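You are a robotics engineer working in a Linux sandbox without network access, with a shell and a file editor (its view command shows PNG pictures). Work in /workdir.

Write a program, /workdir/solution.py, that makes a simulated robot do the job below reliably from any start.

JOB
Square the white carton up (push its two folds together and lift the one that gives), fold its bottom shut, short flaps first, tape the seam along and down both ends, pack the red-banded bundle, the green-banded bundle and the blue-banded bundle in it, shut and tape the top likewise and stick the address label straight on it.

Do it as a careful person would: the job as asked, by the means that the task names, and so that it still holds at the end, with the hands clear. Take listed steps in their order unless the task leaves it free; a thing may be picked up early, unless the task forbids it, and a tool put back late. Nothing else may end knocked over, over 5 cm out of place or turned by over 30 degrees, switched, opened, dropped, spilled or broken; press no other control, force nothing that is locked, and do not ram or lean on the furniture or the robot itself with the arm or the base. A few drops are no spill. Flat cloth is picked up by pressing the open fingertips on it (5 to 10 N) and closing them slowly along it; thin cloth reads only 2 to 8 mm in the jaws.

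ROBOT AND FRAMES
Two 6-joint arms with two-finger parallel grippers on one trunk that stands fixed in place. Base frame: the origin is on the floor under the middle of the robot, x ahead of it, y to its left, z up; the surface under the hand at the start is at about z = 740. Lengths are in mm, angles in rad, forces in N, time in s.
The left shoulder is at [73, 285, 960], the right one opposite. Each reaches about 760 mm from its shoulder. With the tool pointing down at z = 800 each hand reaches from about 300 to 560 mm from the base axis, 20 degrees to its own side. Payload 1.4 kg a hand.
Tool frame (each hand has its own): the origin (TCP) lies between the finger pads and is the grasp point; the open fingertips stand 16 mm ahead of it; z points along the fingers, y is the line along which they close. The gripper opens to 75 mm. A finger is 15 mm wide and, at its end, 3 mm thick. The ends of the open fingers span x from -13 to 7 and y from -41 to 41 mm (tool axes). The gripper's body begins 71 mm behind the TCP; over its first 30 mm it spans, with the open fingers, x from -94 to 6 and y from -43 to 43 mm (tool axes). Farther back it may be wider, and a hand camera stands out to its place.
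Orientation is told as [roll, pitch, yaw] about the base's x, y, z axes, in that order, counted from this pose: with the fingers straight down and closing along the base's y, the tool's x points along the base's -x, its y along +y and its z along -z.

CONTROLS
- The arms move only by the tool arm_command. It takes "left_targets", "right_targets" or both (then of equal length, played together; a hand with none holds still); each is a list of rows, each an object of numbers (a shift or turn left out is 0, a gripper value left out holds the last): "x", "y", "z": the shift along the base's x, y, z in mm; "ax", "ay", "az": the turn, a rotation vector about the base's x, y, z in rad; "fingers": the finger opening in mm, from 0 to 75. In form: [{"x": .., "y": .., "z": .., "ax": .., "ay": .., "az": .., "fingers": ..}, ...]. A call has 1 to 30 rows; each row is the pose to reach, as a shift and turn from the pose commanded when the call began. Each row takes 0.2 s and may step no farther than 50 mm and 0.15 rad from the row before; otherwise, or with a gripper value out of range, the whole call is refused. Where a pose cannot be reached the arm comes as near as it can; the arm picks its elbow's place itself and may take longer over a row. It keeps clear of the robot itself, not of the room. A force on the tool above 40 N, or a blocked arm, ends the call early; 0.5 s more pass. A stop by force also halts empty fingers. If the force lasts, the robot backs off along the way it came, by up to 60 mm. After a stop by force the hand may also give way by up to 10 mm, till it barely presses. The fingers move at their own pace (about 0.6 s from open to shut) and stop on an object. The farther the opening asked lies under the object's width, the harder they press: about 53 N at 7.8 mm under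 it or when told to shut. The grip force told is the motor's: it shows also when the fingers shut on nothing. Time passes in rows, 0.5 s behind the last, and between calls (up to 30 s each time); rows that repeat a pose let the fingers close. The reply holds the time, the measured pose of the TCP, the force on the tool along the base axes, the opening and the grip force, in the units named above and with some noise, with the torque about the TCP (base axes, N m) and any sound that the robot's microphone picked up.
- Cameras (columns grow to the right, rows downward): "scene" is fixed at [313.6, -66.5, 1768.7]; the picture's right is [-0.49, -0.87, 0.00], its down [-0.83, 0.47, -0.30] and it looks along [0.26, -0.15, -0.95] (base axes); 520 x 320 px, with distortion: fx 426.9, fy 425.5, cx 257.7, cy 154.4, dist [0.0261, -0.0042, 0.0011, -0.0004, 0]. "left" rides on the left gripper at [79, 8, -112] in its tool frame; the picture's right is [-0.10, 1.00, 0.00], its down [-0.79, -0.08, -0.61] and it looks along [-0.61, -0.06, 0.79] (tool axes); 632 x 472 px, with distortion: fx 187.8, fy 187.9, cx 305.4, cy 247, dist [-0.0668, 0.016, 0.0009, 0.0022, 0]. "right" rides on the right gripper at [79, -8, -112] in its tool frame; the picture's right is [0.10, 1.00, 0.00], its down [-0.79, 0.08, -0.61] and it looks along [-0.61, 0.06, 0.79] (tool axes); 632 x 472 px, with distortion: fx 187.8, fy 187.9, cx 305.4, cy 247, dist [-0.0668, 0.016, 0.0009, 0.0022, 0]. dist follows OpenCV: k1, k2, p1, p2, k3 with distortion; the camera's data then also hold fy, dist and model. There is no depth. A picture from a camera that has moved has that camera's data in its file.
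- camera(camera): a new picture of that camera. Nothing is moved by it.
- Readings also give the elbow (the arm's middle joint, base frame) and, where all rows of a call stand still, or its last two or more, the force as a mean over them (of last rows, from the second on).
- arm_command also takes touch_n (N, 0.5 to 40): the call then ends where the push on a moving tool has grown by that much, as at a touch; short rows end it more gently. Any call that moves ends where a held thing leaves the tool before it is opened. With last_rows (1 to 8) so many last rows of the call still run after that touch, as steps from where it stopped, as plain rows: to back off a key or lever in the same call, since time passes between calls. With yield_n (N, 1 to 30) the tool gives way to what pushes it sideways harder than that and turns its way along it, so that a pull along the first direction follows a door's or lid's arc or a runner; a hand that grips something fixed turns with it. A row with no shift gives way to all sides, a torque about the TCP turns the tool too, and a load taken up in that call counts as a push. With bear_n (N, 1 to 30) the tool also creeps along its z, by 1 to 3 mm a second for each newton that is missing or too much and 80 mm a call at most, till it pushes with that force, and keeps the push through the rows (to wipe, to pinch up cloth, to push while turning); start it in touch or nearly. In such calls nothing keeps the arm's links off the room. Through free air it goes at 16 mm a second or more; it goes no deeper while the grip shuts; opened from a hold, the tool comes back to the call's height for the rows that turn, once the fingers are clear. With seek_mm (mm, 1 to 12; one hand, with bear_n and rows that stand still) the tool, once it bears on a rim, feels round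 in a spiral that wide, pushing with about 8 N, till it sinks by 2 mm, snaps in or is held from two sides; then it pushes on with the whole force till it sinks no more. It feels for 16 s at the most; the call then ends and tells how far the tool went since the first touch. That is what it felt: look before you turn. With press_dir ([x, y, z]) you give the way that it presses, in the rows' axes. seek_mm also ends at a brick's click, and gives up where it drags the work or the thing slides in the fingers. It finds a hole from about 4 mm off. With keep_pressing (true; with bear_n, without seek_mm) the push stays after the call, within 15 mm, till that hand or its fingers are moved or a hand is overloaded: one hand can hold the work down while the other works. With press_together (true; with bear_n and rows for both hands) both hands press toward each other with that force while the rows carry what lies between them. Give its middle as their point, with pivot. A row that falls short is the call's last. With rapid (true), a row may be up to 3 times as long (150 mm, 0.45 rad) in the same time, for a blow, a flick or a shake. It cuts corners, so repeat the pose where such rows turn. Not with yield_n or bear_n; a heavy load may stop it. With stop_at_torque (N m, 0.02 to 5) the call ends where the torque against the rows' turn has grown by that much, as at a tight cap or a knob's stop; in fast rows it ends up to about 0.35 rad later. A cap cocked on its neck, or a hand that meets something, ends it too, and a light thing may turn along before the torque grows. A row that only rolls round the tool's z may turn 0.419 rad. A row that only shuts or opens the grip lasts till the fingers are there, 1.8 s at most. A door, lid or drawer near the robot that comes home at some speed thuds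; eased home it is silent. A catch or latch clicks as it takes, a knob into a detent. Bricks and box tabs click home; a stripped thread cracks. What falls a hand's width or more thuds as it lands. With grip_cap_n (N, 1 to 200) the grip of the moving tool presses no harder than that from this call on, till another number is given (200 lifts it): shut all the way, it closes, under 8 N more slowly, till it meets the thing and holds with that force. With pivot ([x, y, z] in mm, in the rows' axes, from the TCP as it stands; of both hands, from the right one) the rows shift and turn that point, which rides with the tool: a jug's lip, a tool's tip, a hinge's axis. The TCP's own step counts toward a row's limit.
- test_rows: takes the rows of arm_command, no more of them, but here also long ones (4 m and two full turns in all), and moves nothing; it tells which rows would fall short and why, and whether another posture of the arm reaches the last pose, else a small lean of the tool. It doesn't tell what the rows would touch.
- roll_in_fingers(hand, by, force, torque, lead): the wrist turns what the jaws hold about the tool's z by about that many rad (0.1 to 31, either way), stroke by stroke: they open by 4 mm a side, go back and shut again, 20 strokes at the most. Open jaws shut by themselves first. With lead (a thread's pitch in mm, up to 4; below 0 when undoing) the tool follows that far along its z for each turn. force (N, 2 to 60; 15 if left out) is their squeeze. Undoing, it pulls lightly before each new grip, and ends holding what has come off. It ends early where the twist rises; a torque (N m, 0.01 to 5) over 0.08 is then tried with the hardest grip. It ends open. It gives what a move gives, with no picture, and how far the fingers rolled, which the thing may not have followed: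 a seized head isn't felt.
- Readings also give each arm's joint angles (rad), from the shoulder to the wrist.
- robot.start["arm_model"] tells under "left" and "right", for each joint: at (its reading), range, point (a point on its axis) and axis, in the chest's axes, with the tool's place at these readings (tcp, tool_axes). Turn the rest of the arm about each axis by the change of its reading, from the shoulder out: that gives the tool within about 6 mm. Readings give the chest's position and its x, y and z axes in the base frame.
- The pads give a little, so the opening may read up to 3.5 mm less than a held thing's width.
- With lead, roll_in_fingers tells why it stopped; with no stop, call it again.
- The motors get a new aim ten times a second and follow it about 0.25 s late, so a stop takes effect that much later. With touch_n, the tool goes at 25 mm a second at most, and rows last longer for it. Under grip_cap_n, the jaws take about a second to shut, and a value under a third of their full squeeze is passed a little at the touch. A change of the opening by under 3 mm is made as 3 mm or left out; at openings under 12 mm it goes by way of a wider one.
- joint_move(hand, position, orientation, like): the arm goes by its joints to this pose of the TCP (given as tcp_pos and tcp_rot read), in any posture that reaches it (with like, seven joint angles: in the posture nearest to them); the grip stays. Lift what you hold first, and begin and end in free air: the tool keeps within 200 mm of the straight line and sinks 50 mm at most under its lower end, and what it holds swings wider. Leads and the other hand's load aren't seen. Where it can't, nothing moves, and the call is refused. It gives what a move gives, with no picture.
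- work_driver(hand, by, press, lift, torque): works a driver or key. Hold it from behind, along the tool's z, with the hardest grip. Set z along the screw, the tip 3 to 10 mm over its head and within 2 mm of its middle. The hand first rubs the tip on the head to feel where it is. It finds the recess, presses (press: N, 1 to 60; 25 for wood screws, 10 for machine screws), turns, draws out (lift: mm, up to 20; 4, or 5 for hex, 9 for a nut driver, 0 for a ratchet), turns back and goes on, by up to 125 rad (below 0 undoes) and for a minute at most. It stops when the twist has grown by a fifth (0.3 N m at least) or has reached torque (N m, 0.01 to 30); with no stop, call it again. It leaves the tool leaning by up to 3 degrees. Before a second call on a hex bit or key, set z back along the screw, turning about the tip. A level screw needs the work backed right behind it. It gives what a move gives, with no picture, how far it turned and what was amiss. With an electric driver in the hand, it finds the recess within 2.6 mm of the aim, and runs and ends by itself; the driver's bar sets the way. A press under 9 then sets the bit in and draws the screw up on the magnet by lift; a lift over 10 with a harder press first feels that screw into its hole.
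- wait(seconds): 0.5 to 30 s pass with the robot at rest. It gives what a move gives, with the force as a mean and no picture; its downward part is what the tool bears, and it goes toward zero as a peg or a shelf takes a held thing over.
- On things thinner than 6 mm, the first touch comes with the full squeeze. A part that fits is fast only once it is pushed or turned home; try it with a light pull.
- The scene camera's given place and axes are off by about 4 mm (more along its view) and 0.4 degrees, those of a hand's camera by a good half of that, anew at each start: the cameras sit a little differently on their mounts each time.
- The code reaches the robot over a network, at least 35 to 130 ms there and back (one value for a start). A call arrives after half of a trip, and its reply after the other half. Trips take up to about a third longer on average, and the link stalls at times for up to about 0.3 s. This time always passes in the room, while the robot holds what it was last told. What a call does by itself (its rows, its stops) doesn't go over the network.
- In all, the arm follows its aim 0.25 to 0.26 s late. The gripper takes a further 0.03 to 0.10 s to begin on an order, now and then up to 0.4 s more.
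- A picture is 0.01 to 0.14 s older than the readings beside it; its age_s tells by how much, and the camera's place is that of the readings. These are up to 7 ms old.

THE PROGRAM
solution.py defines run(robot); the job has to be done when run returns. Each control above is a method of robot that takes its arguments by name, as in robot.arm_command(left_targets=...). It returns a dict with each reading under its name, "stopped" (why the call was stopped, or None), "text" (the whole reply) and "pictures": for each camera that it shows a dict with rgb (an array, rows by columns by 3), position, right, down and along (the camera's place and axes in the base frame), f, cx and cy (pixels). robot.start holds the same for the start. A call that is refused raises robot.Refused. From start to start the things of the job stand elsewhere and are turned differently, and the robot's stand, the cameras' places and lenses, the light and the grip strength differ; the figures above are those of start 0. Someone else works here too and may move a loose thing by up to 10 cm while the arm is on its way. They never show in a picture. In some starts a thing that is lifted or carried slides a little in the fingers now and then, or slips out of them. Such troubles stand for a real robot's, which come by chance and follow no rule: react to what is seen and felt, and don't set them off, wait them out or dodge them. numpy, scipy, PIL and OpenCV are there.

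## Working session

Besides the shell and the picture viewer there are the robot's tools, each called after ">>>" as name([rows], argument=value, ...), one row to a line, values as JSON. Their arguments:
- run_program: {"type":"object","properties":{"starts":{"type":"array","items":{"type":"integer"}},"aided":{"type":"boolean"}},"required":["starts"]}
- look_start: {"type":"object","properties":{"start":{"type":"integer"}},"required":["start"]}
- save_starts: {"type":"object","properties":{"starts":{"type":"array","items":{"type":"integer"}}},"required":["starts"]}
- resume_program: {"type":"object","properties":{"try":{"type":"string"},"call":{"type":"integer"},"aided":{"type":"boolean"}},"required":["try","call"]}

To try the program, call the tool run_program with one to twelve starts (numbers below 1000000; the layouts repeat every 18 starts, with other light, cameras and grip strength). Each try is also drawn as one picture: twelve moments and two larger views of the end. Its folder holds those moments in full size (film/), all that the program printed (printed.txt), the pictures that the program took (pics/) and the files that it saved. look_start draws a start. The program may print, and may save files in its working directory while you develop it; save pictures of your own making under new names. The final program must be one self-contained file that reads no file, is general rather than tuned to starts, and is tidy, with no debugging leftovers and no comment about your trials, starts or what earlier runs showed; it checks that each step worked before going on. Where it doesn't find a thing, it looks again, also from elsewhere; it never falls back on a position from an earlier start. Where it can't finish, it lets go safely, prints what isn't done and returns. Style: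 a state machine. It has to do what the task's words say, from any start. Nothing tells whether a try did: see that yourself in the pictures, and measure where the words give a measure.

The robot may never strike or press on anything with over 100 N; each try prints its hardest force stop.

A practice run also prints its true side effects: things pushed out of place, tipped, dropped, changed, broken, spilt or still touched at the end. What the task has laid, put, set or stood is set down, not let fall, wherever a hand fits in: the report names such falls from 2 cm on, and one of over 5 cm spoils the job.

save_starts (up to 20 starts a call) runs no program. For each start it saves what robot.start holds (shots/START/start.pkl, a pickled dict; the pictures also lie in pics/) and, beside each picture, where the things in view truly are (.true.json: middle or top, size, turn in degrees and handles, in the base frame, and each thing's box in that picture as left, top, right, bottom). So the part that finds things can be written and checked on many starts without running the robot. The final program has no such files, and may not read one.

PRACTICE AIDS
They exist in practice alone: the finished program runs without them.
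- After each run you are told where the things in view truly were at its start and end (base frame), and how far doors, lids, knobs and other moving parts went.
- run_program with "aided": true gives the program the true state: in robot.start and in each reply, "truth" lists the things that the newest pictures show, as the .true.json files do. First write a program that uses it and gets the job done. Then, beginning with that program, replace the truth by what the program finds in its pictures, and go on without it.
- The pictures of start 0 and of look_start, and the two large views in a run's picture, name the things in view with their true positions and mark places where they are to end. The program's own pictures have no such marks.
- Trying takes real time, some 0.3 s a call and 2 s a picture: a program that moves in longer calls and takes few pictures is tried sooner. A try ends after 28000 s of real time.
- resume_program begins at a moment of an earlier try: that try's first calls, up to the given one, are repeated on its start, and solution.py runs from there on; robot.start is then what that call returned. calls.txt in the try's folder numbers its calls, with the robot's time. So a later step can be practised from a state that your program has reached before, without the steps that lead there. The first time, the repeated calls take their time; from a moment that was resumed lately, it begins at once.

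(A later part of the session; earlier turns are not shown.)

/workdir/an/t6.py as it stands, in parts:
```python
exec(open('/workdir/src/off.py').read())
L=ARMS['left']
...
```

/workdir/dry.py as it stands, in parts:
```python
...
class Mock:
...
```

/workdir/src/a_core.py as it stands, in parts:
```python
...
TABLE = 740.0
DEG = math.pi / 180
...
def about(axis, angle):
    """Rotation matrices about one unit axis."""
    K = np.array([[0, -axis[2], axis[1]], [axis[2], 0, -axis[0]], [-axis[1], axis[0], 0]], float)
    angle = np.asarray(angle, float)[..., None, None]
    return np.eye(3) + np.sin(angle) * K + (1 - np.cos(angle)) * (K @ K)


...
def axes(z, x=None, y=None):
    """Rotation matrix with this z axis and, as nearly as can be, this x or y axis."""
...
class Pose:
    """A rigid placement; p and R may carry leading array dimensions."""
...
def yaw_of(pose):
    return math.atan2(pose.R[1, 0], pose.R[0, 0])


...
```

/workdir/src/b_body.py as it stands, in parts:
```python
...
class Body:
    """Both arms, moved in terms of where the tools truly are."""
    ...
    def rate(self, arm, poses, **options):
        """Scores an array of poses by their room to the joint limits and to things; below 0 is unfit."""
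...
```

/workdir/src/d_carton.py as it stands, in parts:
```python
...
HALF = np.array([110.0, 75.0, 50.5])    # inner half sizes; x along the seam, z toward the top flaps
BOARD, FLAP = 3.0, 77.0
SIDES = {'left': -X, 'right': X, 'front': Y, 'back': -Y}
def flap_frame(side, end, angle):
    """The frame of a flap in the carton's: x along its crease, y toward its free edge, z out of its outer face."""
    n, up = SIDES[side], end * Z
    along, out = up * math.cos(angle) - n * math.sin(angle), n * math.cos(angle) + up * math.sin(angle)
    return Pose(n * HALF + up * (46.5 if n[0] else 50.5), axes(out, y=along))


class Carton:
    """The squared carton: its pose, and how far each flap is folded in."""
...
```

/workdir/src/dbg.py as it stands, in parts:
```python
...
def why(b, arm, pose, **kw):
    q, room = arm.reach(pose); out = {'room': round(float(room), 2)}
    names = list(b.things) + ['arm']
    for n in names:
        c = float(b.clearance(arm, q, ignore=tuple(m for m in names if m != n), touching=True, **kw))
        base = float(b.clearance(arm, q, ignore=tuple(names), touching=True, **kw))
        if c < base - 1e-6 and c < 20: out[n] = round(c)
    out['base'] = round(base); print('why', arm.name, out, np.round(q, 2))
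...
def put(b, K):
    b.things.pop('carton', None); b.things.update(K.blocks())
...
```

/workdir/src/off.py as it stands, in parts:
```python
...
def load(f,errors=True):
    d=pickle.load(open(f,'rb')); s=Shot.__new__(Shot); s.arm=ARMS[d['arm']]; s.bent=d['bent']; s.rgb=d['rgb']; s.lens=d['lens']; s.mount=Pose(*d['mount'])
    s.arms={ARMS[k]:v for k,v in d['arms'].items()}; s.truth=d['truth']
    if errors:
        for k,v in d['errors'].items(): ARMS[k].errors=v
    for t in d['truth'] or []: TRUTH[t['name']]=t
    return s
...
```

```bash
cd /workdir; cat src/e27.py src/e28.py src/e21.py src/e20.py; cat mk.sh mk.py p2.sh show.py dry.py src/off.py; ls runs | tail -5; ls runs/037_start1 runs/037_start1/film
```

```text
def run(robot):
    b = Body(robot); restore(b); L, R = b.left, b.right
    C = true_flat(); true_things(b); x, y = C.R[:, 0], C.R[:, 1]; b.things['carton'] = block(C, (-185, -127, 0), (185, 127, 12))
    O = (0, .1, .2, .3)
    PL = best(b, L, [tip_pose(C, (-187.6, 0, 1.3 + 7 * l), (math.tan(25 * DEG), l, -1), y=-X) for l in O], cost=np.array(O), opening=0, ignore=('carton',))
    PR = edge_pose(C, 1, 34 * DEG)
    b.travel(R, PR + 12 * x + 25 * Z, 64); b.travel(L, PL + -6 * x + 18 * Z, 0)
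    CL = look_flat(b, L, C); CR = look_flat(b, R, C); PL = CL @ C.inverse() @ PL; PR = CR @ C.inverse() @ PR
    b.follow({L: [Step(PL + -5 * x, -5 * Z)], R: [Step(PR + 6 * x, -5 * Z)]}, 25)
    for F, dn, up in ((6, 3, 0), (12, 3, 0), (18, 3, 0), (18, 0, 4), (18, 0, 12), (18, 0, 24)):
        b.follow({L: [Step(PL, F * x - 3 * Z)], R: [Step(PR + up * Z, -F * x - dn * Z, point=EDGE)]}, 30); print(F, up, wall())
        if up == 0 and F < 18: PL = Pose(L.true_pose().p, PL.R); PR = Pose(R.true_pose().p, PR.R)
        if norm(L.true_pose().p - PL.p) > 25: return
    if wall() < 6: return
    t0 = 2 * DEG
    def arc(t, F, N=0):
        u = math.cos(t) * x + math.sin(t) * Z; d = unit(150 * u + 220 * x)
        r = PR + 150 * (u - math.cos(t0) * x - math.sin(t0) * Z)
        Rl = about(y, -0.2 * t) @ PL.R; l = Pose(PL.at(TIP) - Rl @ TIP, Rl)
        return {L: [Step(l, F * d[0:2] @ np.eye(3)[:2] - 3 * Z)], R: [Step(r, -F * d - N * Z, point=EDGE)]}
    for t, F, N in ((25, 10, 0), (35, 6, 0), (50, 4, 0), (70, 4, 0), (90, 3, 2), (95, 1, 6), (90, 1, 12)):
        b.follow(arc(t * DEG, F, N), 40)
    b.move(L, L.true_pose() + -25 * x + 25 * Z); K = show_box(b); hold = R.aim
    A = (0, 15, 30, 50, 75); P = fold_poses(b, L, K, 'left', -1, A, 62, (0, 25))
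    b.travel(L, P[0][0] + 12 * P[0][1].R[:, 2], 0)
    for phi, (p, f) in zip(A, P):
        d = unit((hold.pose.at(EDGE) - p.at(TIP)) * [1, 1, 0]); F = d * min(phi / 25, 1) * 300 / 62 / max(0.7, -d @ f.R[:, 2])
        b.follow({L: [Step(p, F)], R: [Step(hold.pose, hold.push - 0.5 * F, point=EDGE)]}, 50); K2 = show_box(b, phi); brief(b, L, K2.pose @ flap_frame('left', -1, K2.angles['left', -1]))
    b.follow({L: [Step(P[3][0] + 10 * P[3][1].R[:, 2]), Step(P[2][0] + 15 * P[2][1].R[:, 2])], R: [hold]}, 60); show_box(b)
    b.move(R, R.true_pose(), speed=30); b.shift(R, 30 * Z + 20 * x, speed=50); show_box(b, 'free'); snap(b, L); print(' ' * 2500)
def run(robot):
    b = Body(robot); restore(b); K = show_box(b); K.pose = level(K.pose)
    goal = Pose([465, -150, TABLE + 127.5], about(Z, -100 * DEG) @ about(X, math.pi))
    lathe(b, K, goal, -90 * DEG, np.zeros(3)); snap(b, 'scene', 's1'); snap(b, b.left, 'l1'); print(' ' * 2500)
EDGE = np.array([7.0, 0, 16])
def edge_pose(C, side, tilt, lean=0.0, gap=0.0):
    z = np.array([-side * math.tan(tilt), lean, -1]); R = C.R @ axes(z, x=-side * X)
    return Pose(C.at([side * (185 + gap), 0, 15 * math.sin(tilt) + 3 * abs(lean)]) - R @ EDGE, R)
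def run(robot):
    b = Body(robot); restore(b); L, R = b.left, b.right
    true_things(b); G = b.things['green-banded bundle'].pose; N = flat_pose(610, 118, yaw_of(G), G.p[2])
    O = [tip_pose(G, (0, 0, -8), (t, l, -1), y=sg * Y) for t in (0, .3, .6, -.3, -.6) for l in (0, .2, -.2) for sg in (1, -1)]
    r = np.minimum(*[b.rate(L, Pose([(M @ p).p + 20 * Z for p in O], [(M @ p).R for p in O]), touching=True, ignore=('green', 'carton')) for M in (Pose(), N @ G.inverse())]); P = O[int(r.argmax())]; print(r.max())
    b.travel(L, P + 45 * Z, 75); b.move(L, P, speed=60); b.grip(L, 49); b.shift(L, 15 * Z); b.move(L, N @ G.inverse() @ P + 15 * Z); b.shift(L, -15 * Z, speed=50); b.grip(L, 75); b.shift(L, 50 * Z); snap(b, L)
    C = true_flat(); true_things(b); x, y = C.R[:, 0], C.R[:, 1]; print(C.p, yaw_of(C) / DEG); b.things['carton'] = block(C, (-185, -127, 0), (185, 127, 12))
    O = (0, .1, .2, .3, .4)
    PL = best(b, L, [edge_pose(C, -1, 11 * DEG, l) for l in O], cost=np.array(O), opening=0, ignore=('carton', 'green')); why(b, L, PL, opening=0)
    PR = best(b, R, [edge_pose(C, 1, 34 * DEG, l) for l in O], cost=np.array(O), opening=0, ignore=('carton',)); why(b, R, PR, opening=0)
    b.travel(R, PR + 12 * x + 25 * Z, 0); b.travel(L, PL + -6 * x + 18 * Z, 0)
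    CL = look_flat(b, L, C, 'l0'); CR = look_flat(b, R, C, 'r0'); PL = CL @ C.inverse() @ PL; PR = CR @ C.inverse() @ PR
    MEMO.update(C=C, CL=CL, CR=CR, PL=PL, PR=PR)
    b.follow({L: [Step(PL + -5 * x, -5 * Z)], R: [Step(PR + 6 * x, -5 * Z)]}, 25); st(b, L, CL, 'down', keys=(), point=EDGE); st(b, R, CR, point=EDGE)
    if CL.local(L.true_pose().at(EDGE))[2] > 9: return
    for F, dn, up in ((6, 3, 0), (12, 3, 0), (18, 3, 0), (18, 0, 2), (18, 0, 6), (22, 0, 12), (22, 0, 24)):
        b.follow({L: [Step(PL, F * x - 3 * Z, point=EDGE)], R: [Step(PR + up * Z, -F * x - dn * Z, point=EDGE)]}, 30); st(b, L, CL, f'{F},{up}', keys=(), point=EDGE); st(b, R, CR, point=EDGE); print(TRUTH['white carton left wall']['now'])
        if up == 0 and F > 6: PL = Pose(L.true_pose().p, PL.R); PR = Pose(R.true_pose().p, PR.R)
        if TRUTH['white carton left wall']['now'] > 8 or norm(L.true_pose().p - PL.p) > 25: break
    snap(b, L, 'l1'); snap(b, R, 'r1'); print(' ' * 2500)
def drag(b, arm, G, over=1.25):
    C = true_flat()
    P = best(b, arm, [tip_pose(C, (-5, 10, 11), (0, 0, -1), y=sg * X) for sg in (1, -1)], opening=75, ignore=('carton',))
    b.travel(arm, P + 30 * Z, 75, ignore=('carton',)); b.move(arm, P, speed=50); b.move(arm, P, push=-8 * Z, speed=50)
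    G = flat_pose(G.p[0], G.p[1], yaw_of(C) + over * wrap(yaw_of(G) - yaw_of(C)) + np.sign(wrap(yaw_of(G) - yaw_of(C))) * 4 * DEG)
    P2 = G @ C.inverse() @ P; d = unit(P2.p - P.p)
    b.move(arm, P2, push=-8 * Z + 2 * d, speed=60); b.move(arm, arm.true_pose()); b.shift(arm, 60 * Z); snap(b, b.other(arm))
def run(robot):
    b = Body(robot); restore(b); L, R = b.left, b.right
    drag(b, R, flat_pose(438, -172, -102 * DEG))
    C = true_flat(); true_things(b); x, y = C.R[:, 0], C.R[:, 1]; print(C.p, yaw_of(C) / DEG); b.things['carton'] = block(C, (-185, -127, 0), (185, 127, 12))
    t = math.tan(30 * DEG)
    O = [(l, sg) for l in (0, .1, .2, .3) for sg in (1, -1)]
    PL = best(b, L, [tip_pose(C, (-187.6, 0, 1.5 + 5 * l), (t, l, -1), y=sg * X) for l, sg in O], cost=np.array([l for l, _ in O]), opening=0, ignore=('carton',)); why(b, L, PL, opening=0)
    PR = best(b, R, [tip_pose(C, (189.6, 0, 3), (0, 0, -1), y=sg * X) for sg in (1, -1)], opening=0, ignore=('carton',)); why(b, R, PR, opening=0)
    b.travel(R, PR + 12 * x + 25 * Z, 0); b.travel(L, PL + -10 * x + 18 * Z, 0)
    CL = look_flat(b, L, C, 'l0'); CR = look_flat(b, R, C, 'r0'); PL = CL @ C.inverse() @ PL; PR = CR @ C.inverse() @ PR
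    MEMO.update(C=C, CL=CL, CR=CR, PL=PL, PR=PR)
    b.follow({L: [Step(PL + -6 * x + 2 * Z)], R: [Step(PR + 8 * x)]}, 40)
    b.move(L, PL + -4 * x, push=-2 * Z, speed=20); st(b, L, CL, 'down')
    b.move(R, PR + -6 * x, push=-1 * x, speed=20); st(b, R, CR, 'in')
    squeeze(b)
def squeeze(b):
    L, R = b.left, b.right; CL, CR = MEMO['CL'], MEMO['CR']; x = CL.R[:, 0]
    PL, PR = L.true_pose(), R.true_pose()
    for F, up in ((5, 0), (10, 0), (10, 3), (10, 6), (14, 6), (14, 12), (18, 12), (18, 20)):
        b.follow({L: [Step(PL, F * x - 2 * Z)], R: [Step(PR + up * Z, -F * x + 0.5 * Z)]}, 30); st(b, L, CL, f'{F},{up}', keys=()); st(b, R, CR); print(TRUTH['white carton left wall']['now'])
        if TRUTH['white carton left wall']['now'] > 8: break
    snap(b, L, 'l1'); snap(b, R, 'r1'); print(' ' * 2500)
#!/bin/bash
python3 /workdir/mk.py "$@"
"""mk.py eN.py [RUN CALL]: builds solution.py, with the state of an earlier run at a call"""
import sys,glob,pickle,zlib,base64,py_compile,os
os.chdir('/workdir/src'); a=sys.argv[1:]
s=''.join(open(f).read() for f in sorted(glob.glob('[a-d]_*.py'))+['dbg.py','x_lib.py',a[0]])
if len(a)>1:
    d=sorted(glob.glob(f'/workdir/runs/{a[1]}*'))[-1]; n=int(a[2]); best=None; s+=f'\nBASE = {n}\n'
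    if os.path.exists(d+'/state.pkl'):
        f=open(d+'/state.pkl','rb')
        while True:
            try: k,v=pickle.load(f)
            except EOFError: break
            if k<=n and not (a[1]<'021' and best and best[0]==k==n and len(a)>3): best=(k,v)
        print('state of call',best[0]); s+=f'STATE = {base64.b64encode(zlib.compress(best[1]))!r}\n'
open('../solution.py','w').write(s); py_compile.compile('../solution.py',doraise=True)
#!/bin/bash
d=$(ls -d /workdir/runs/* | tail -1); sed 's/ C:\[[^]]*\] yaw [-0-9.]* tilt 0//; s/ [A-Z][bt]=-\?0\b//g; s/ RW=[^ ]*//; s/\[ */[/g; s/  */ /g' $d/printed.txt | cut -c1-${1:-200}
import sys,glob,os; sys.path.insert(0,'/workdir/dev')
from vw import *
# usage: show.py run|- names... [-c x0,y0,x1,y1] [-s scale] [-n cols]
a=sys.argv[1:]; opt={'-c':None,'-s':'1','-n':'2','-o':'a'}
for k in opt:
    if k in a: i=a.index(k); opt[k]=a[i+1]; del a[i:i+2]
d=sorted(glob.glob('/workdir/runs/*'))[-1] if a[0]=='-' else sorted(glob.glob(f'/workdir/runs/{a[0]}*'))[-1]
ims=[]
for n in a[1:]:
  fs=sorted(glob.glob(f'{d}/{n}.png')) or sorted(glob.glob(f'{d}/pics/{n}*.png'))
  for f in fs:
    im=cv2.imread(f)[...,::-1]
    hand=im.shape[:2]==(472,632)
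    if opt['-c']: x0,y0,x1,y1=map(int,opt['-c'].split(',')); im=im[y0:y1,x0:x1]
    if hand: im=im[::-1,::-1]
    s=float(opt['-s']); im=cv2.resize(im,None,fx=s,fy=s,interpolation=cv2.INTER_CUBIC if s>1 else cv2.INTER_AREA).copy()
    cv2.putText(im,os.path.basename(f)[:-4],(3,14),0,0.5,(255,255,0),1)
    ims.append(im)
save(f'/workdir/v/{opt["-o"]}.png',tile(ims,int(opt['-n'])))
"""dry.py RUN CALL | shots/N : runs solution.py on an ideal kinematic robot, to catch slips in the code"""
import sys,glob,pickle,os,runpy,numpy as np
from scipy.spatial.transform import Rotation as Rot
def log(d):
    out=[]; f=open(d+'/log.pkl','rb')
    while True:
        try: out.append(pickle.load(f))
        except EOFError: return out
U=np.diag([-1.,1,-1])
class Mock:
    class Refused(Exception): pass
    def __init__(s,start):
        s.start=start; s.r=dict(start); s.r['stopped']=None; s.r['text']=''; s.pics=pickle.load(open('/workdir/shots/1/start.pkl','rb'))
        s.P={h:(np.array(start[h+'_tcp_pos'],float),Rot.from_euler('xyz',start[h+'_tcp_rot']).as_matrix()@U) for h in('left','right')}
    def arm_command(s,left_targets=None,right_targets=None,**kw):
        for h,T in(('left',left_targets),('right',right_targets)):
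            if not T: continue
            assert len(T)<=30; p0,R0=s.P[h]; pl,Rl=p0,R0
            for t in T:
                p=p0+[t.get(k,0) for k in 'xyz']; R=Rot.from_rotvec([t.get(k,0) for k in('ax','ay','az')]).as_matrix()@R0
                assert np.linalg.norm(p-pl)<=50 and Rot.from_matrix(R@Rl.T).magnitude()<=.15,('step',np.linalg.norm(p-pl),Rot.from_matrix(R@Rl.T).magnitude()); pl,Rl=p,R
                if 'fingers' in t: s.r[h+'_opening']=t['fingers']
            s.P[h]=(p,R); s.r[h+'_tcp_pos']=list(p); s.r[h+'_tcp_rot']=list(Rot.from_matrix(R@U).as_euler('xyz'))
        return dict(s.r)
    def wait(s,seconds): return dict(s.r)
    def test_rows(s,**k): return dict(text='')
    def camera(s,camera):
        pic=dict(s.pics['pictures'][camera])
        if camera!='scene':
            p0=np.array(s.pics[camera+'_tcp_pos']); R0=Rot.from_euler('xyz',s.pics[camera+'_tcp_rot']).as_matrix()@U; p,R=s.P[camera]
            pic['position']=p+R@R0.T@(pic['position']-p0)
            for k in('right','down','along'): pic[k]=R@R0.T@pic[k]
        return {**s.r,'pictures':{camera:pic}}
if __name__=='__main__':
    a=sys.argv[1]
    if a.startswith('shots'):
        import json
        st=pickle.load(open(a+'/start.pkl','rb')); st['truth']=[t for f in glob.glob(a+'/pics/*.true.json') for t in json.load(open(f))['things']]
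    else:
        d=sorted(glob.glob(f'/workdir/runs/{a}*'))[-1]; L=log(d); n=int(sys.argv[2]); st={}; T={}
        for l in L[:n+1]:
            st.update(l); T.update({t['name']:t for t in l.get('truth') or []})
        st['truth']=list(T.values())
    os.makedirs('/tmp/dry',exist_ok=True); os.chdir('/tmp/dry'); os.system('rm -f /tmp/dry/*')
    runpy.run_path('/workdir/solution.py')['run'](Mock(st))
# offline helpers
import glob,os,sys
exec(''.join(open(f).read() for f in sorted(glob.glob('/workdir/src/[a-d]_*.py')))+open('/workdir/src/dbg.py').read())
ARMS={'left':Arm('left'),'right':Arm('right')}
def load(f,errors=True):
    d=pickle.load(open(f,'rb')); s=Shot.__new__(Shot); s.arm=ARMS[d['arm']]; s.bent=d['bent']; s.rgb=d['rgb']; s.lens=d['lens']; s.mount=Pose(*d['mount'])
    s.arms={ARMS[k]:v for k,v in d['arms'].items()}; s.truth=d['truth']
    if errors:
        for k,v in d['errors'].items(): ARMS[k].errors=v
    for t in d['truth'] or []: TRUTH[t['name']]=t
    return s
def save(n,im): cv2.imwrite(n,np.ascontiguousarray(im[...,::-1]))
def tile(ims,c):
    h=max(i.shape[0] for i in ims); w=max(i.shape[1] for i in ims)
    W=np.zeros((h*((len(ims)+c-1)//c),w*c,3),np.uint8)
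    for k,i in enumerate(ims): W[k//c*h:k//c*h+i.shape[0],k%c*w:k%c*w+i.shape[1]]=i if i.ndim==3 else i[...,None]
    return W
def last(): return sorted(glob.glob('/workdir/runs/*'))[-1]
033_start1
034_start1
035_start1
036_start1
037_start1
runs/037_start1:
calls.txt
film
film.png
l1.pkl
l1.png
log.pkl
pics
printed.txt
s1.png
solution.py
state.pkl

runs/037_start1/film:
00_130s.png
01_130s.png
02_143s.png
03_143s.png
04_152s.png
05_152s.png
06_161s.png
07_161s.png
08_162s.png
09_162s.png
10_163s.png
11_163s.png
```

View /workdir/start0/pics/000_scene.png

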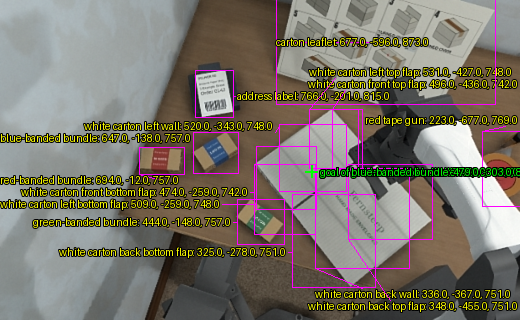

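View /workdir/runs/037_start1/film.png

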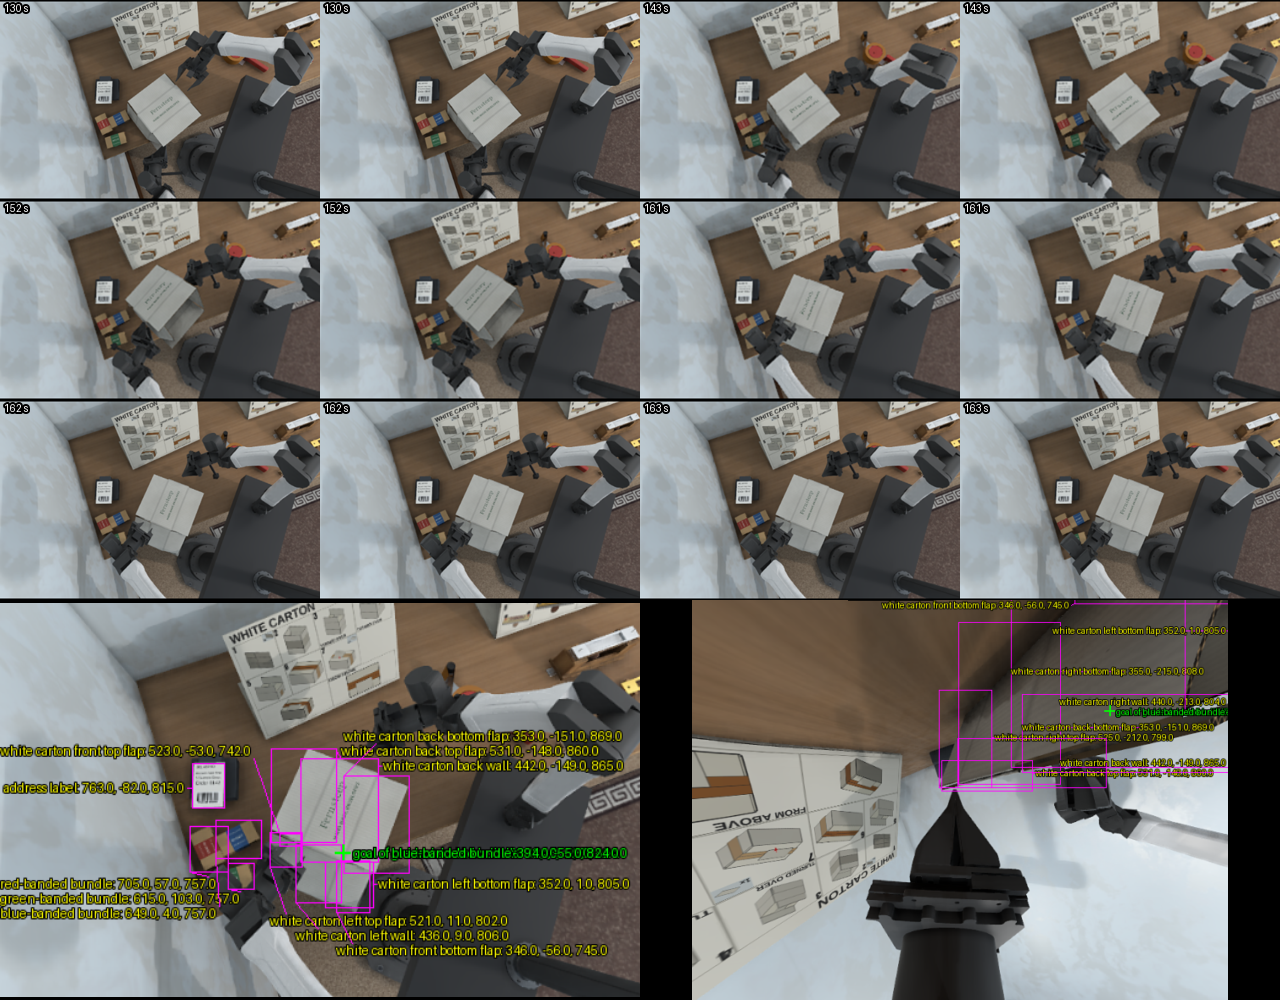

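```bash
cd /workdir; python3 - <<'E'
import json,glob
for f in glob.glob('shots/0/pics/*scene*.true.json'):
    d=json.load(open(f))
    for t in d['things']: print(t)
    print([k for k in d])
E
cat runs/037_start1/printed.txt | cut -c1-200
```

```text
{'name': 'red-banded bundle', 'centre': [694.0, -12.0, 757.0], 'size': [98.0, 55.0, 34.0], 'yaw': -123.0, 'tilt': 0, 'foot_top_z': [740.0, 774.0], 'box': [139, 147, 184, 174]}
{'name': 'white carton inside', 'top': [479.0, -303.0, 818.0], 'size': [208.0, 138.0], 'yaw': -173.0}
{'name': 'green-banded bundle', 'centre': [444.0, -148.0, 757.0], 'size': [98.0, 55.0, 34.0], 'yaw': -157.0, 'tilt': 0, 'foot_top_z': [740.0, 774.0], 'box': [237, 199, 284, 244]}
{'name': 'blue-banded bundle', 'centre': [647.0, -138.0, 757.0], 'size': [98.0, 55.0, 34.0], 'yaw': 94.0, 'tilt': 0, 'foot_top_z': [740.0, 774.0], 'box': [193, 132, 238, 173]}
{'name': 'address label', 'centre': [766.0, -201.0, 815.0], 'size': [76.0, 114.0, 0.0], 'yaw': -109.0, 'tilt': 0, 'foot_top_z': [814.0, 816.0], 'box': [195, 70, 233, 117]}
{'name': 'white carton back wall', 'centre': [336.0, -367.0, 751.0], 'moves': 'turns', 'axis': [-0.13, 0.99, 0.0], 'pivot': [227.0, -380.0, 749.0], 'now': 178.0, 'shut_open': [90.0, 0.0], 'box': [315, 168, 409, 268]}
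{'name': 'white carton back top flap', 'centre': [348.0, -455.0, 751.0], 'handles': [[351.0, -484.0, 751.0]], 'moves': 'turns', 'axis': [0.99, 0.13, 0.0], 'pivot': [343.0, -417.0, 751.0], 'now': 0.0, 'shut_open': [90.0, 0.0], 'box': [348, 164, 432, 239]}
{'name': 'white carton back bottom flap', 'centre': [325.0, -278.0, 751.0], 'handles': [[286.0, -253.0, 751.0]], 'moves': 'turns', 'axis': [-0.99, -0.13, 0.0], 'pivot': [330.0, -316.0, 751.0], 'now': 0.0, 'shut_open': [90.0, 0.0], 'box': [292, 194, 375, 287]}
{'name': 'white carton right bottom flap', 'centre': [291.0, -287.0, 744.0], 'handles': [[311.0, -254.0, 744.0]], 'moves': 'turns', 'axis': [0.99, 0.13, -0.03], 'pivot': [296.0, -325.0, 744.0], 'now': -0.0, 'shut_open': [90.0, 0.0]}
{'name': 'white carton front top flap', 'centre': [496.0, -436.0, 742.0], 'handles': [[500.0, -465.0, 742.0]], 'moves': 'turns', 'axis': [-0.99, -0.13, 0.0], 'pivot': [491.0, -398.0, 742.0], 'now': 0.0, 'shut_open': [90.0, 0.0], 'box': [332, 109, 358, 169]}
{'name': 'white carton left wall', 'centre': [520.0, -343.0, 748.0], 'moves': 'turns', 'axis': [-0.13, 0.99, 0.0], 'pivot': [445.0, -353.0, 749.0], 'now': 2.0, 'shut_open': [90.0, 0.0], 'box': [279, 124, 346, 191]}
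{'name': 'white carton left top flap', 'centre': [531.0, -427.0, 748.0], 'handles': [[534.0, -457.0, 748.0]], 'moves': 'turns', 'axis': [0.99, 0.13, -0.03], 'pivot': [526.0, -389.0, 748.0], 'now': 0.0, 'shut_open': [90.0, 0.0], 'box': [309, 109, 362, 168]}
{'name': 'white carton front bottom flap', 'centre': [474.0, -259.0, 742.0], 'handles': [[505.0, -225.0, 742.0]], 'moves': 'turns', 'axis': [0.99, 0.13, 0.0], 'pivot': [479.0, -297.0, 742.0], 'now': 0.0, 'shut_open': [90.0, 0.0], 'box': [254, 164, 315, 234]}
{'name': 'white carton left bottom flap', 'centre': [509.0, -259.0, 748.0], 'handles': [[482.0, -232.0, 749.0]], 'moves': 'turns', 'axis': [-0.99, -0.13, 0.03], 'pivot': [514.0, -297.0, 748.0], 'now': 0.0, 'shut_open': [90.0, 0.0], 'box': [256, 146, 316, 209]}
{'name': 'red tape gun', 'centre': [223.0, -677.0, 769.0], 'size': [307.0, 125.0, 58.0], 'yaw': -36.0, 'tilt': 0, 'foot_top_z': [740.0, 798.0], 'handles': [[137.0, -636.0, 769.0]], 'box': [482, 131, 528, 206]}
{'name': 'carton leaflet', 'centre': [677.0, -596.0, 873.0], 'size': [420.0, 193.0, 265.0], 'yaw': -139.0, 'tilt': 0, 'foot_top_z': [740.0, 1005.0], 'box': [276, -14, 495, 104]}
['time_s', 'things']
[84] box [ 462. -101.  819.] yaw -118 xz -0.04 zz -0.03 th 78 Lb30 Fb-4
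lathe 0.4614799027809209 (-25, 180) 1.0 [-0.79  0.5   0.36] [-0.64 -0.59  0.5 ]
[88]near box [ 466. -108.  819.] yaw -120 xz -0.05 zz -0.03 th 77 Lb30 Fb-5
[89] box [ 469. -109.  823.] yaw -116 xz 0.02 zz -0.00 th 83 Lb30
   l [-119.   -2.   -7.] off[ 1. -4. -1.] F[ 7. -1. -1.]
   r [109.  -1.  -4.] off[-3. -8.  9.] F[-8.  2.  1.]
[90] box [ 467. -110.  904.] yaw -115 xz 0.09 zz -0.03 th 83 Lb30
   l [-119.   -0.   -6.] off[ 2. 11. -3.] F[ 8. -3. -2.]
   r [108.  -1.  -4.] off[ -2. -11.  11.] F[-5. -3. -0.]
[91] box [ 464. -118.  903.] yaw -112 xz 0.10 zz -0.31 th 82 Lb30 Fb-2
   l [-120.    3.   -7.] off[ 2. 16. -3.] F[ 9. -1.  0.]
   r [107.  -0.  -1.] off[ -1. -12.   6.] F[-9. -2.  4.]
[92] box [ 462. -127.  904.] yaw -109 xz 0.10 zz -0.53 th 82 Lb30 Fb-2
   l [-120.    4.   -6.] off[ 4. 16. -1.] F[ 8. -1. -1.]
   r [107.  -0.   2.] off[  0. -13.   4.] F[-6. -2.  3.]
[93] box [ 460. -134.  904.] yaw -107 xz 0.10 zz -0.74 th 81 Lb30 Fb-2
   l [-121.    4.   -5.] off[ 3. 17.  1.] F[ 6. -3.  0.]
   r [106.  -1.   5.] off[ -0. -10.   0.] F[-6. -2.  1.]
[94] box [ 434. -108.  845.] yaw -92 xz 0.16 zz 0.02 th 55 Lb15 Fb-2?
   l [-46. -85.  40.] off[ 31. -12. -20.] F[0. 0. 3.]
   r [122. -52.  -5.] off[-24. -14.  -8.] F[ 1. -0.  3.]
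[95] box [ 438. -107.  803.] yaw -87 xz -0.14 zz -0.02 th 53 Lb14 Ft2 Fb-2?
   l [ -65. -116.   30.] off[ 24. -24. -23.] F[-1. -1. -4.]
   r [ 100. -128.  -17.] off[-32.  -6.  -8.] F[-0.  0.  0.]
[96] box [ 438. -107.  803.] yaw -87 xz -0.14 zz -0.02 th 53 Lb14 Ft2 Fb-2?
   l [ -58. -117.   29.] off[ 24. -24. -19.] F[2. 1. 3.]
   r [ 107. -127.  -13.] off[-34.  -4. -10.] F[ 0. -0.  1.]
[97] box [ 438. -107.  803.] yaw -87 xz -0.14 zz -0.02 th 53 Lb14 Ft2 Fb-2?
   l [-51. -81.  31.] off[ 26. -27. -17.] F[ 1.  1. -1.]
   r [113. -90. -11.] off[-34.  -6.  -9.] F[-0.  1.  0.]
[98] box [ 438. -109.  801.] yaw -87 xz -0.14 zz -0.02 th 51 Lb14 Ft2 Fb-2?
   l [-80. -63.  51.] off[ 1. -6.  2.] F[-0.  0. -0.]
   r [145. -88.  -1.] off[1. 0. 1.] F[ 1. -2.  0.]
[99]done box [ 438. -109.  801.] yaw -87 xz -0.14 zz -0.02 th 51 Lb14 Ft2 Fb-2?
                                                                                                                                                                                                        
```

```bash
cd /workdir; cat > src/x_pinch.py <<'E'
def pinches(K, flaps, depth=16, steps=15):
    """Tool poses in the carton's frame that take a flap by an edge."""
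    out, names = [], []
    for side, end in flaps:
        f = flap_frame(side, end, K.angles[side, end]); w = (HALF[1] if SIDES[side][0] else HALF[0]) - 3
        spots = [((s * (w - 18), FLAP - depth), -Y) for s in np.linspace(-1, 1, 5)] + [((s * (w - depth), r), -s * X) for s in (1, -1) for r in (45, 60)]
        for (s, r), inward in spots:
            for a in range(-75, 76, steps):
                for sg in (1, -1):
                    R = axes(about(Z, a * DEG) @ inward, y=sg * Z)
                    out.append(f @ Pose(np.array([s, r, 1.5]) - R @ [-3, 0, 4], R)); names.append((side, end, round(s), r, 'free' if inward[1] else 'side', a, sg))
    return Pose([p.p for p in out], [p.R for p in out]), names
E
cat > an/p1.py <<'E'
exec(open('/workdir/src/off.py').read()); exec(open('/workdir/src/x_pinch.py').read()); exec(open('/workdir/src/x_lib.py').read())
sys.path.insert(0,'/workdir'); from dry import Mock, log
import json
st0=log('/workdir/runs/037_start1')[0]; os.chdir('/tmp')
b=Body(Mock(st0)); K=Carton(Pose()); K.angles['left',-1]=30*DEG
def lying(x,y,yaw): return Pose([x,y,TABLE+78], about(Z,yaw*DEG)@about(X,-90*DEG))
def s2(x,y,yaw): return Pose([x,y,TABLE+127.5], about(Z,yaw*DEG)@about(X,math.pi))
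G,names=pinches(K,[('left',-1),('right',-1),('back',-1)])
def sc(arm,P):
    K.pose=P; put(b,K); own=[f'carton {n[0]} flap {n[1]}' for n in names]; r=np.zeros(len(names))
    for o in set(own):
        m=np.array([k==o for k in own]); r[m]=b.rate(arm,P@G[m],opening=24,touching=True,ignore=('arm',o))
    return r
for A in (lying(462,-101,-118),lying(462,-120,-100),lying(480,-120,-90)):
  for arm in b.arms:
    r0=sc(arm,A); print(arm.name,(r0>0.3).sum())
    for yaw in (-135,-100,-70,45,80,110):
        r=np.minimum(r0,sc(arm,s2(440,-150,yaw))); i=np.argsort(-r)[:3]; print('  ',yaw,(r>0.3).sum(),[(names[k][0],)+names[k][2:]+(round(float(r[k]),2),) for k in i if r[k]>0])
E
python3 an/p1.py
```

```text
left 19
   -135 0 []
   -100 1 [('back', 91, 45, 'side', 30, -1, 0.32), ('back', 91, 45, 'side', 15, 1, 0.08)]
   -70 0 [('back', 91, 45, 'side', 15, 1, 0.08)]
   45 0 []
   80 0 []
   110 7 [('right', 54, 61.0, 'free', -60, -1, 0.4), ('right', 56, 60, 'side', 15, -1, 0.39), ('right', 56, 45, 'side', 75, -1, 0.38)]
right 24
   -135 0 [('back', 89, 61.0, 'free', 30, -1, 0.15), ('left', -54, 61.0, 'free', 15, 1, 0.0)]
   -100 0 []
   -70 0 []
   45 2 [('right', -27, 61.0, 'free', -60, 1, 0.77), ('right', 0, 61.0, 'free', -60, 1, 0.65), ('right', 56, 45, 'side', 45, -1, 0.16)]
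   80 8 [('right', -27, 61.0, 'free', -60, 1, 0.77), ('right', 0, 61.0, 'free', -60, 1, 0.65), ('right', 56, 60, 'side', 0, 1, 0.43)]
   110 9 [('back', 89, 61.0, 'free', 15, -1, 0.93), ('right', -27, 61.0, 'free', -60, 1, 0.77), ('right', 0, 61.0, 'free', -60, 1, 0.65)]
left 26
   -135 0 []
   -100 0 []
   -70 0 []
   45 7 [('left', 27, 61.0, 'free', 45, -1, 0.81), ('left', -56, 45, 'side', 0, -1, 0.48), ('left', -56, 60, 'side', 0, -1, 0.48)]
   80 7 [('left', 27, 61.0, 'free', 45, -1, 0.81), ('left', -56, 45, 'side', 0, -1, 0.48), ('left', -56, 60, 'side', 0, -1, 0.48)]
   110 6 [('right', 56, 60, 'side', 45, -1, 0.48), ('right', 54, 61.0, 'free', -45, -1, 0.43), ('right', 54, 61.0, 'free', -15, -1, 0.43)]
right 17
   -135 0 [('left', -54, 61.0, 'free', 15, 1, 0.0)]
   -100 0 []
   -70 0 []
   45 0 [('right', 56, 45, 'side', 45, -1, 0.16), ('left', -56, 45, 'side', -30, 1, 0.1), ('right', 27, 61.0, 'free', -45, -1, 0.07)]
   80 0 []
   110 0 []
left 30
   -135 0 []
   -100 0 []
   -70 0 []
   45 7 [('left', 27, 61.0, 'free', 45, -1, 0.81), ('left', -56, 60, 'side', 0, -1, 0.48), ('left', -56, 45, 'side', 0, -1, 0.48)]
   80 7 [('left', 27, 61.0, 'free', 45, -1, 0.81), ('left', -56, 60, 'side', 0, -1, 0.48), ('left', -56, 45, 'side', 0, -1, 0.48)]
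   110 4 [('right', 54, 61.0, 'free', -15, -1, 0.43), ('right', 56, 60, 'side', 75, -1, 0.38), ('right', 56, 45, 'side', 75, -1, 0.38)]
right 18
   -135 0 [('left', -54, 61.0, 'free', 15, 1, 0.0)]
   -100 0 []
   -70 0 []
   45 0 [('right', 56, 45, 'side', 45, -1, 0.16), ('left', -56, 45, 'side', -30, 1, 0.1), ('right', 27, 61.0, 'free', -45, -1, 0.07)]
   80 0 []
   110 0 []
```

```bash
cd /workdir; cat > an/p2.py <<'E'
exec(open('/workdir/an/p1.py').read().split('for A in')[0])
G,names=pinches(K,[('left',-1)],steps=7)
for A in (lying(462,-101,-118),lying(462,-120,-110),lying(462,-120,-100),lying(420,-100,-100),lying(480,-160,-100),lying(480,-120,-90)):
    arm=b.left; r0=sc(arm,A); print(A.p,yaw_of(A)/DEG,(r0>0.3).sum(),[(names[k][2:]+(round(float(r0[k]),2),)) for k in np.argsort(-r0)[:5]])
    for yaw in (-100,20,45,80):
        r=np.minimum(r0,sc(arm,s2(440,-130,yaw))); i=np.argsort(-r)[:3]; print('  ',yaw,(r>0.3).sum(),[names[k][2:]+(round(float(r[k]),2),) for k in i if r[k]>0])
A=lying(462,-101,-118); K.pose=A; put(b,K)
for k,n in enumerate(names):
    if n[2]==27 and n[5]%2==1 and n[5]>0: print(n); why(b,b.left,A@G[k],opening=24)
E
python3 an/p2.py
```

```text
[ 462. -101.  818.] -118.00000000000001 15 [(-56, 60, 'side', -5, 1, 0.46), (-56, 45, 'side', -5, 1, 0.46), (-56, 60, 'side', 2, 1, 0.43), (-54, 61.0, 'free', 58, 1, 0.43), (-56, 45, 'side', -12, 1, 0.42)]
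   -100 0 []
   20 0 []
   45 0 []
   80 0 []
[ 462. -120.  818.] -110.0 15 [(-56, 45, 'side', -5, 1, 0.46), (-56, 60, 'side', -5, 1, 0.46), (-56, 45, 'side', 2, 1, 0.43), (-56, 60, 'side', 2, 1, 0.43), (-54, 61.0, 'free', 58, 1, 0.43)]
   -100 0 []
   20 0 [(27, 61.0, 'free', 51, -1, 0.23), (27, 61.0, 'free', 58, -1, 0.21), (27, 61.0, 'free', 44, -1, 0.17)]
   45 0 [(27, 61.0, 'free', 51, -1, 0.23), (27, 61.0, 'free', 58, -1, 0.21), (27, 61.0, 'free', 44, -1, 0.17)]
   80 0 [(27, 61.0, 'free', 51, -1, 0.23), (27, 61.0, 'free', 58, -1, 0.21), (27, 61.0, 'free', 44, -1, 0.17)]
[ 462. -120.  818.] -100.0 32 [(27, 61.0, 'free', 44, -1, 0.86), (0, 61.0, 'free', 37, -1, 0.84), (27, 61.0, 'free', 37, -1, 0.74), (27, 61.0, 'free', 51, -1, 0.62), (27, 61.0, 'free', 58, -1, 0.55)]
   -100 0 []
   20 13 [(27, 61.0, 'free', 44, -1, 0.86), (0, 61.0, 'free', 37, -1, 0.84), (27, 61.0, 'free', 51, -1, 0.62)]
   45 17 [(27, 61.0, 'free', 44, -1, 0.86), (0, 61.0, 'free', 37, -1, 0.84), (27, 61.0, 'free', 37, -1, 0.74)]
   80 16 [(27, 61.0, 'free', 44, -1, 0.86), (0, 61.0, 'free', 37, -1, 0.84), (27, 61.0, 'free', 37, -1, 0.66)]
[ 420. -100.  818.] -100.0 26 [(27, 61.0, 'free', 58, -1, 0.55), (-56, 60, 'side', 2, -1, 0.48), (-56, 45, 'side', 2, -1, 0.48), (-56, 60, 'side', -5, 1, 0.46), (-56, 45, 'side', -5, 1, 0.46)]
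   -100 0 []
   20 9 [(27, 61.0, 'free', 58, -1, 0.55), (-56, 45, 'side', 2, -1, 0.48), (-56, 60, 'side', 2, -1, 0.48)]
   45 10 [(27, 61.0, 'free', 58, -1, 0.55), (-56, 45, 'side', 2, -1, 0.48), (-56, 60, 'side', 2, -1, 0.48)]
   80 9 [(27, 61.0, 'free', 58, -1, 0.55), (-56, 45, 'side', 2, -1, 0.48), (-56, 60, 'side', 2, -1, 0.48)]
[ 480. -160.  818.] -100.0 34 [(0, 61.0, 'free', 30, -1, 1.0), (0, 61.0, 'free', 23, -1, 1.0), (0, 61.0, 'free', 37, -1, 0.93), (-27, 61.0, 'free', 16, -1, 0.88), (27, 61.0, 'free', 44, -1, 0.86)]
   -100 0 []
   20 13 [(0, 61.0, 'free', 37, -1, 0.93), (27, 61.0, 'free', 44, -1, 0.86), (27, 61.0, 'free', 51, -1, 0.62)]
   45 16 [(0, 61.0, 'free', 37, -1, 0.93), (27, 61.0, 'free', 44, -1, 0.86), (27, 61.0, 'free', 37, -1, 0.74)]
   80 16 [(0, 61.0, 'free', 37, -1, 0.93), (27, 61.0, 'free', 44, -1, 0.86), (27, 61.0, 'free', 37, -1, 0.66)]
[ 480. -120.  818.] -90.0 39 [(0, 61.0, 'free', 30, -1, 1.0), (0, 61.0, 'free', 23, -1, 0.97), (0, 61.0, 'free', 37, -1, 0.93), (27, 61.0, 'free', 44, -1, 0.86), (-27, 61.0, 'free', 16, -1, 0.83)]
   -100 0 []
   20 13 [(0, 61.0, 'free', 37, -1, 0.93), (27, 61.0, 'free', 44, -1, 0.86), (27, 61.0, 'free', 51, -1, 0.62)]
   45 17 [(0, 61.0, 'free', 37, -1, 0.93), (27, 61.0, 'free', 44, -1, 0.86), (27, 61.0, 'free', 37, -1, 0.74)]
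   80 16 [(0, 61.0, 'free', 37, -1, 0.93), (27, 61.0, 'free', 44, -1, 0.86), (27, 61.0, 'free', 37, -1, 0.66)]
('left', -1, 27, 61.0, 'free', 9, 1)
why left {'room': 0.22, 'base': -38} [ 0.99  0.89  2.3  -1.32  2.57  0.25]
('left', -1, 27, 61.0, 'free', 9, -1)
why left {'room': -0.81, 'base': -27} [ 1.02  1.21  2.16 -1.5   2.61 -2.87]
('left', -1, 27, 61.0, 'free', 23, 1)
why left {'room': 0.67, 'carton back flap -1': -13, 'base': -3} [ 0.94  0.68  2.24 -0.7   2.44  0.52]
('left', -1, 27, 61.0, 'free', 23, -1)
why left {'room': -0.48, 'base': -7} [ 1.02  0.94  2.24 -0.91  2.5  -2.54]
('left', -1, 27, 61.0, 'free', 37, 1)
why left {'room': 0.86, 'carton left flap -1': -1, 'carton back flap -1': -11, 'base': 34} [ 0.87  0.59  2.1  -0.24  2.25  0.66]
('left', -1, 27, 61.0, 'free', 37, -1)
why left {'room': -0.31, 'carton back flap -1': 15, 'base': 15} [ 0.99  0.76  2.21 -0.43  2.32 -2.37]
('left', -1, 27, 61.0, 'free', 51, 1)
why left {'room': 1.05, 'carton left flap -1': -1, 'carton back wall': 8, 'carton back flap -1': -14, 'base': 61} [0.8  0.6  1.91 0.13 2.06 0.71]
('left', -1, 27, 61.0, 'free', 51, -1)
why left {'room': -0.24, 'carton back flap -1': 12, 'base': 39} [ 0.93  0.65  2.11 -0.05  2.12 -2.29]
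('left', -1, 27, 61.0, 'free', 65, 1)
why left {'room': 1.08, 'carton left wall': 12, 'carton left flap -1': -5, 'carton back wall': -5, 'carton back flap -1': -16, 'base': 61} [0.73 0.68 1.68 0.46 1.87 0.72]
('left', -1, 27, 61.0, 'free', 65, -1)
why left {'room': -0.23, 'carton left flap -1': 10, 'carton back flap -1': 5, 'base': 63} [ 0.87  0.62  1.96  0.28  1.91 -2.29]
```

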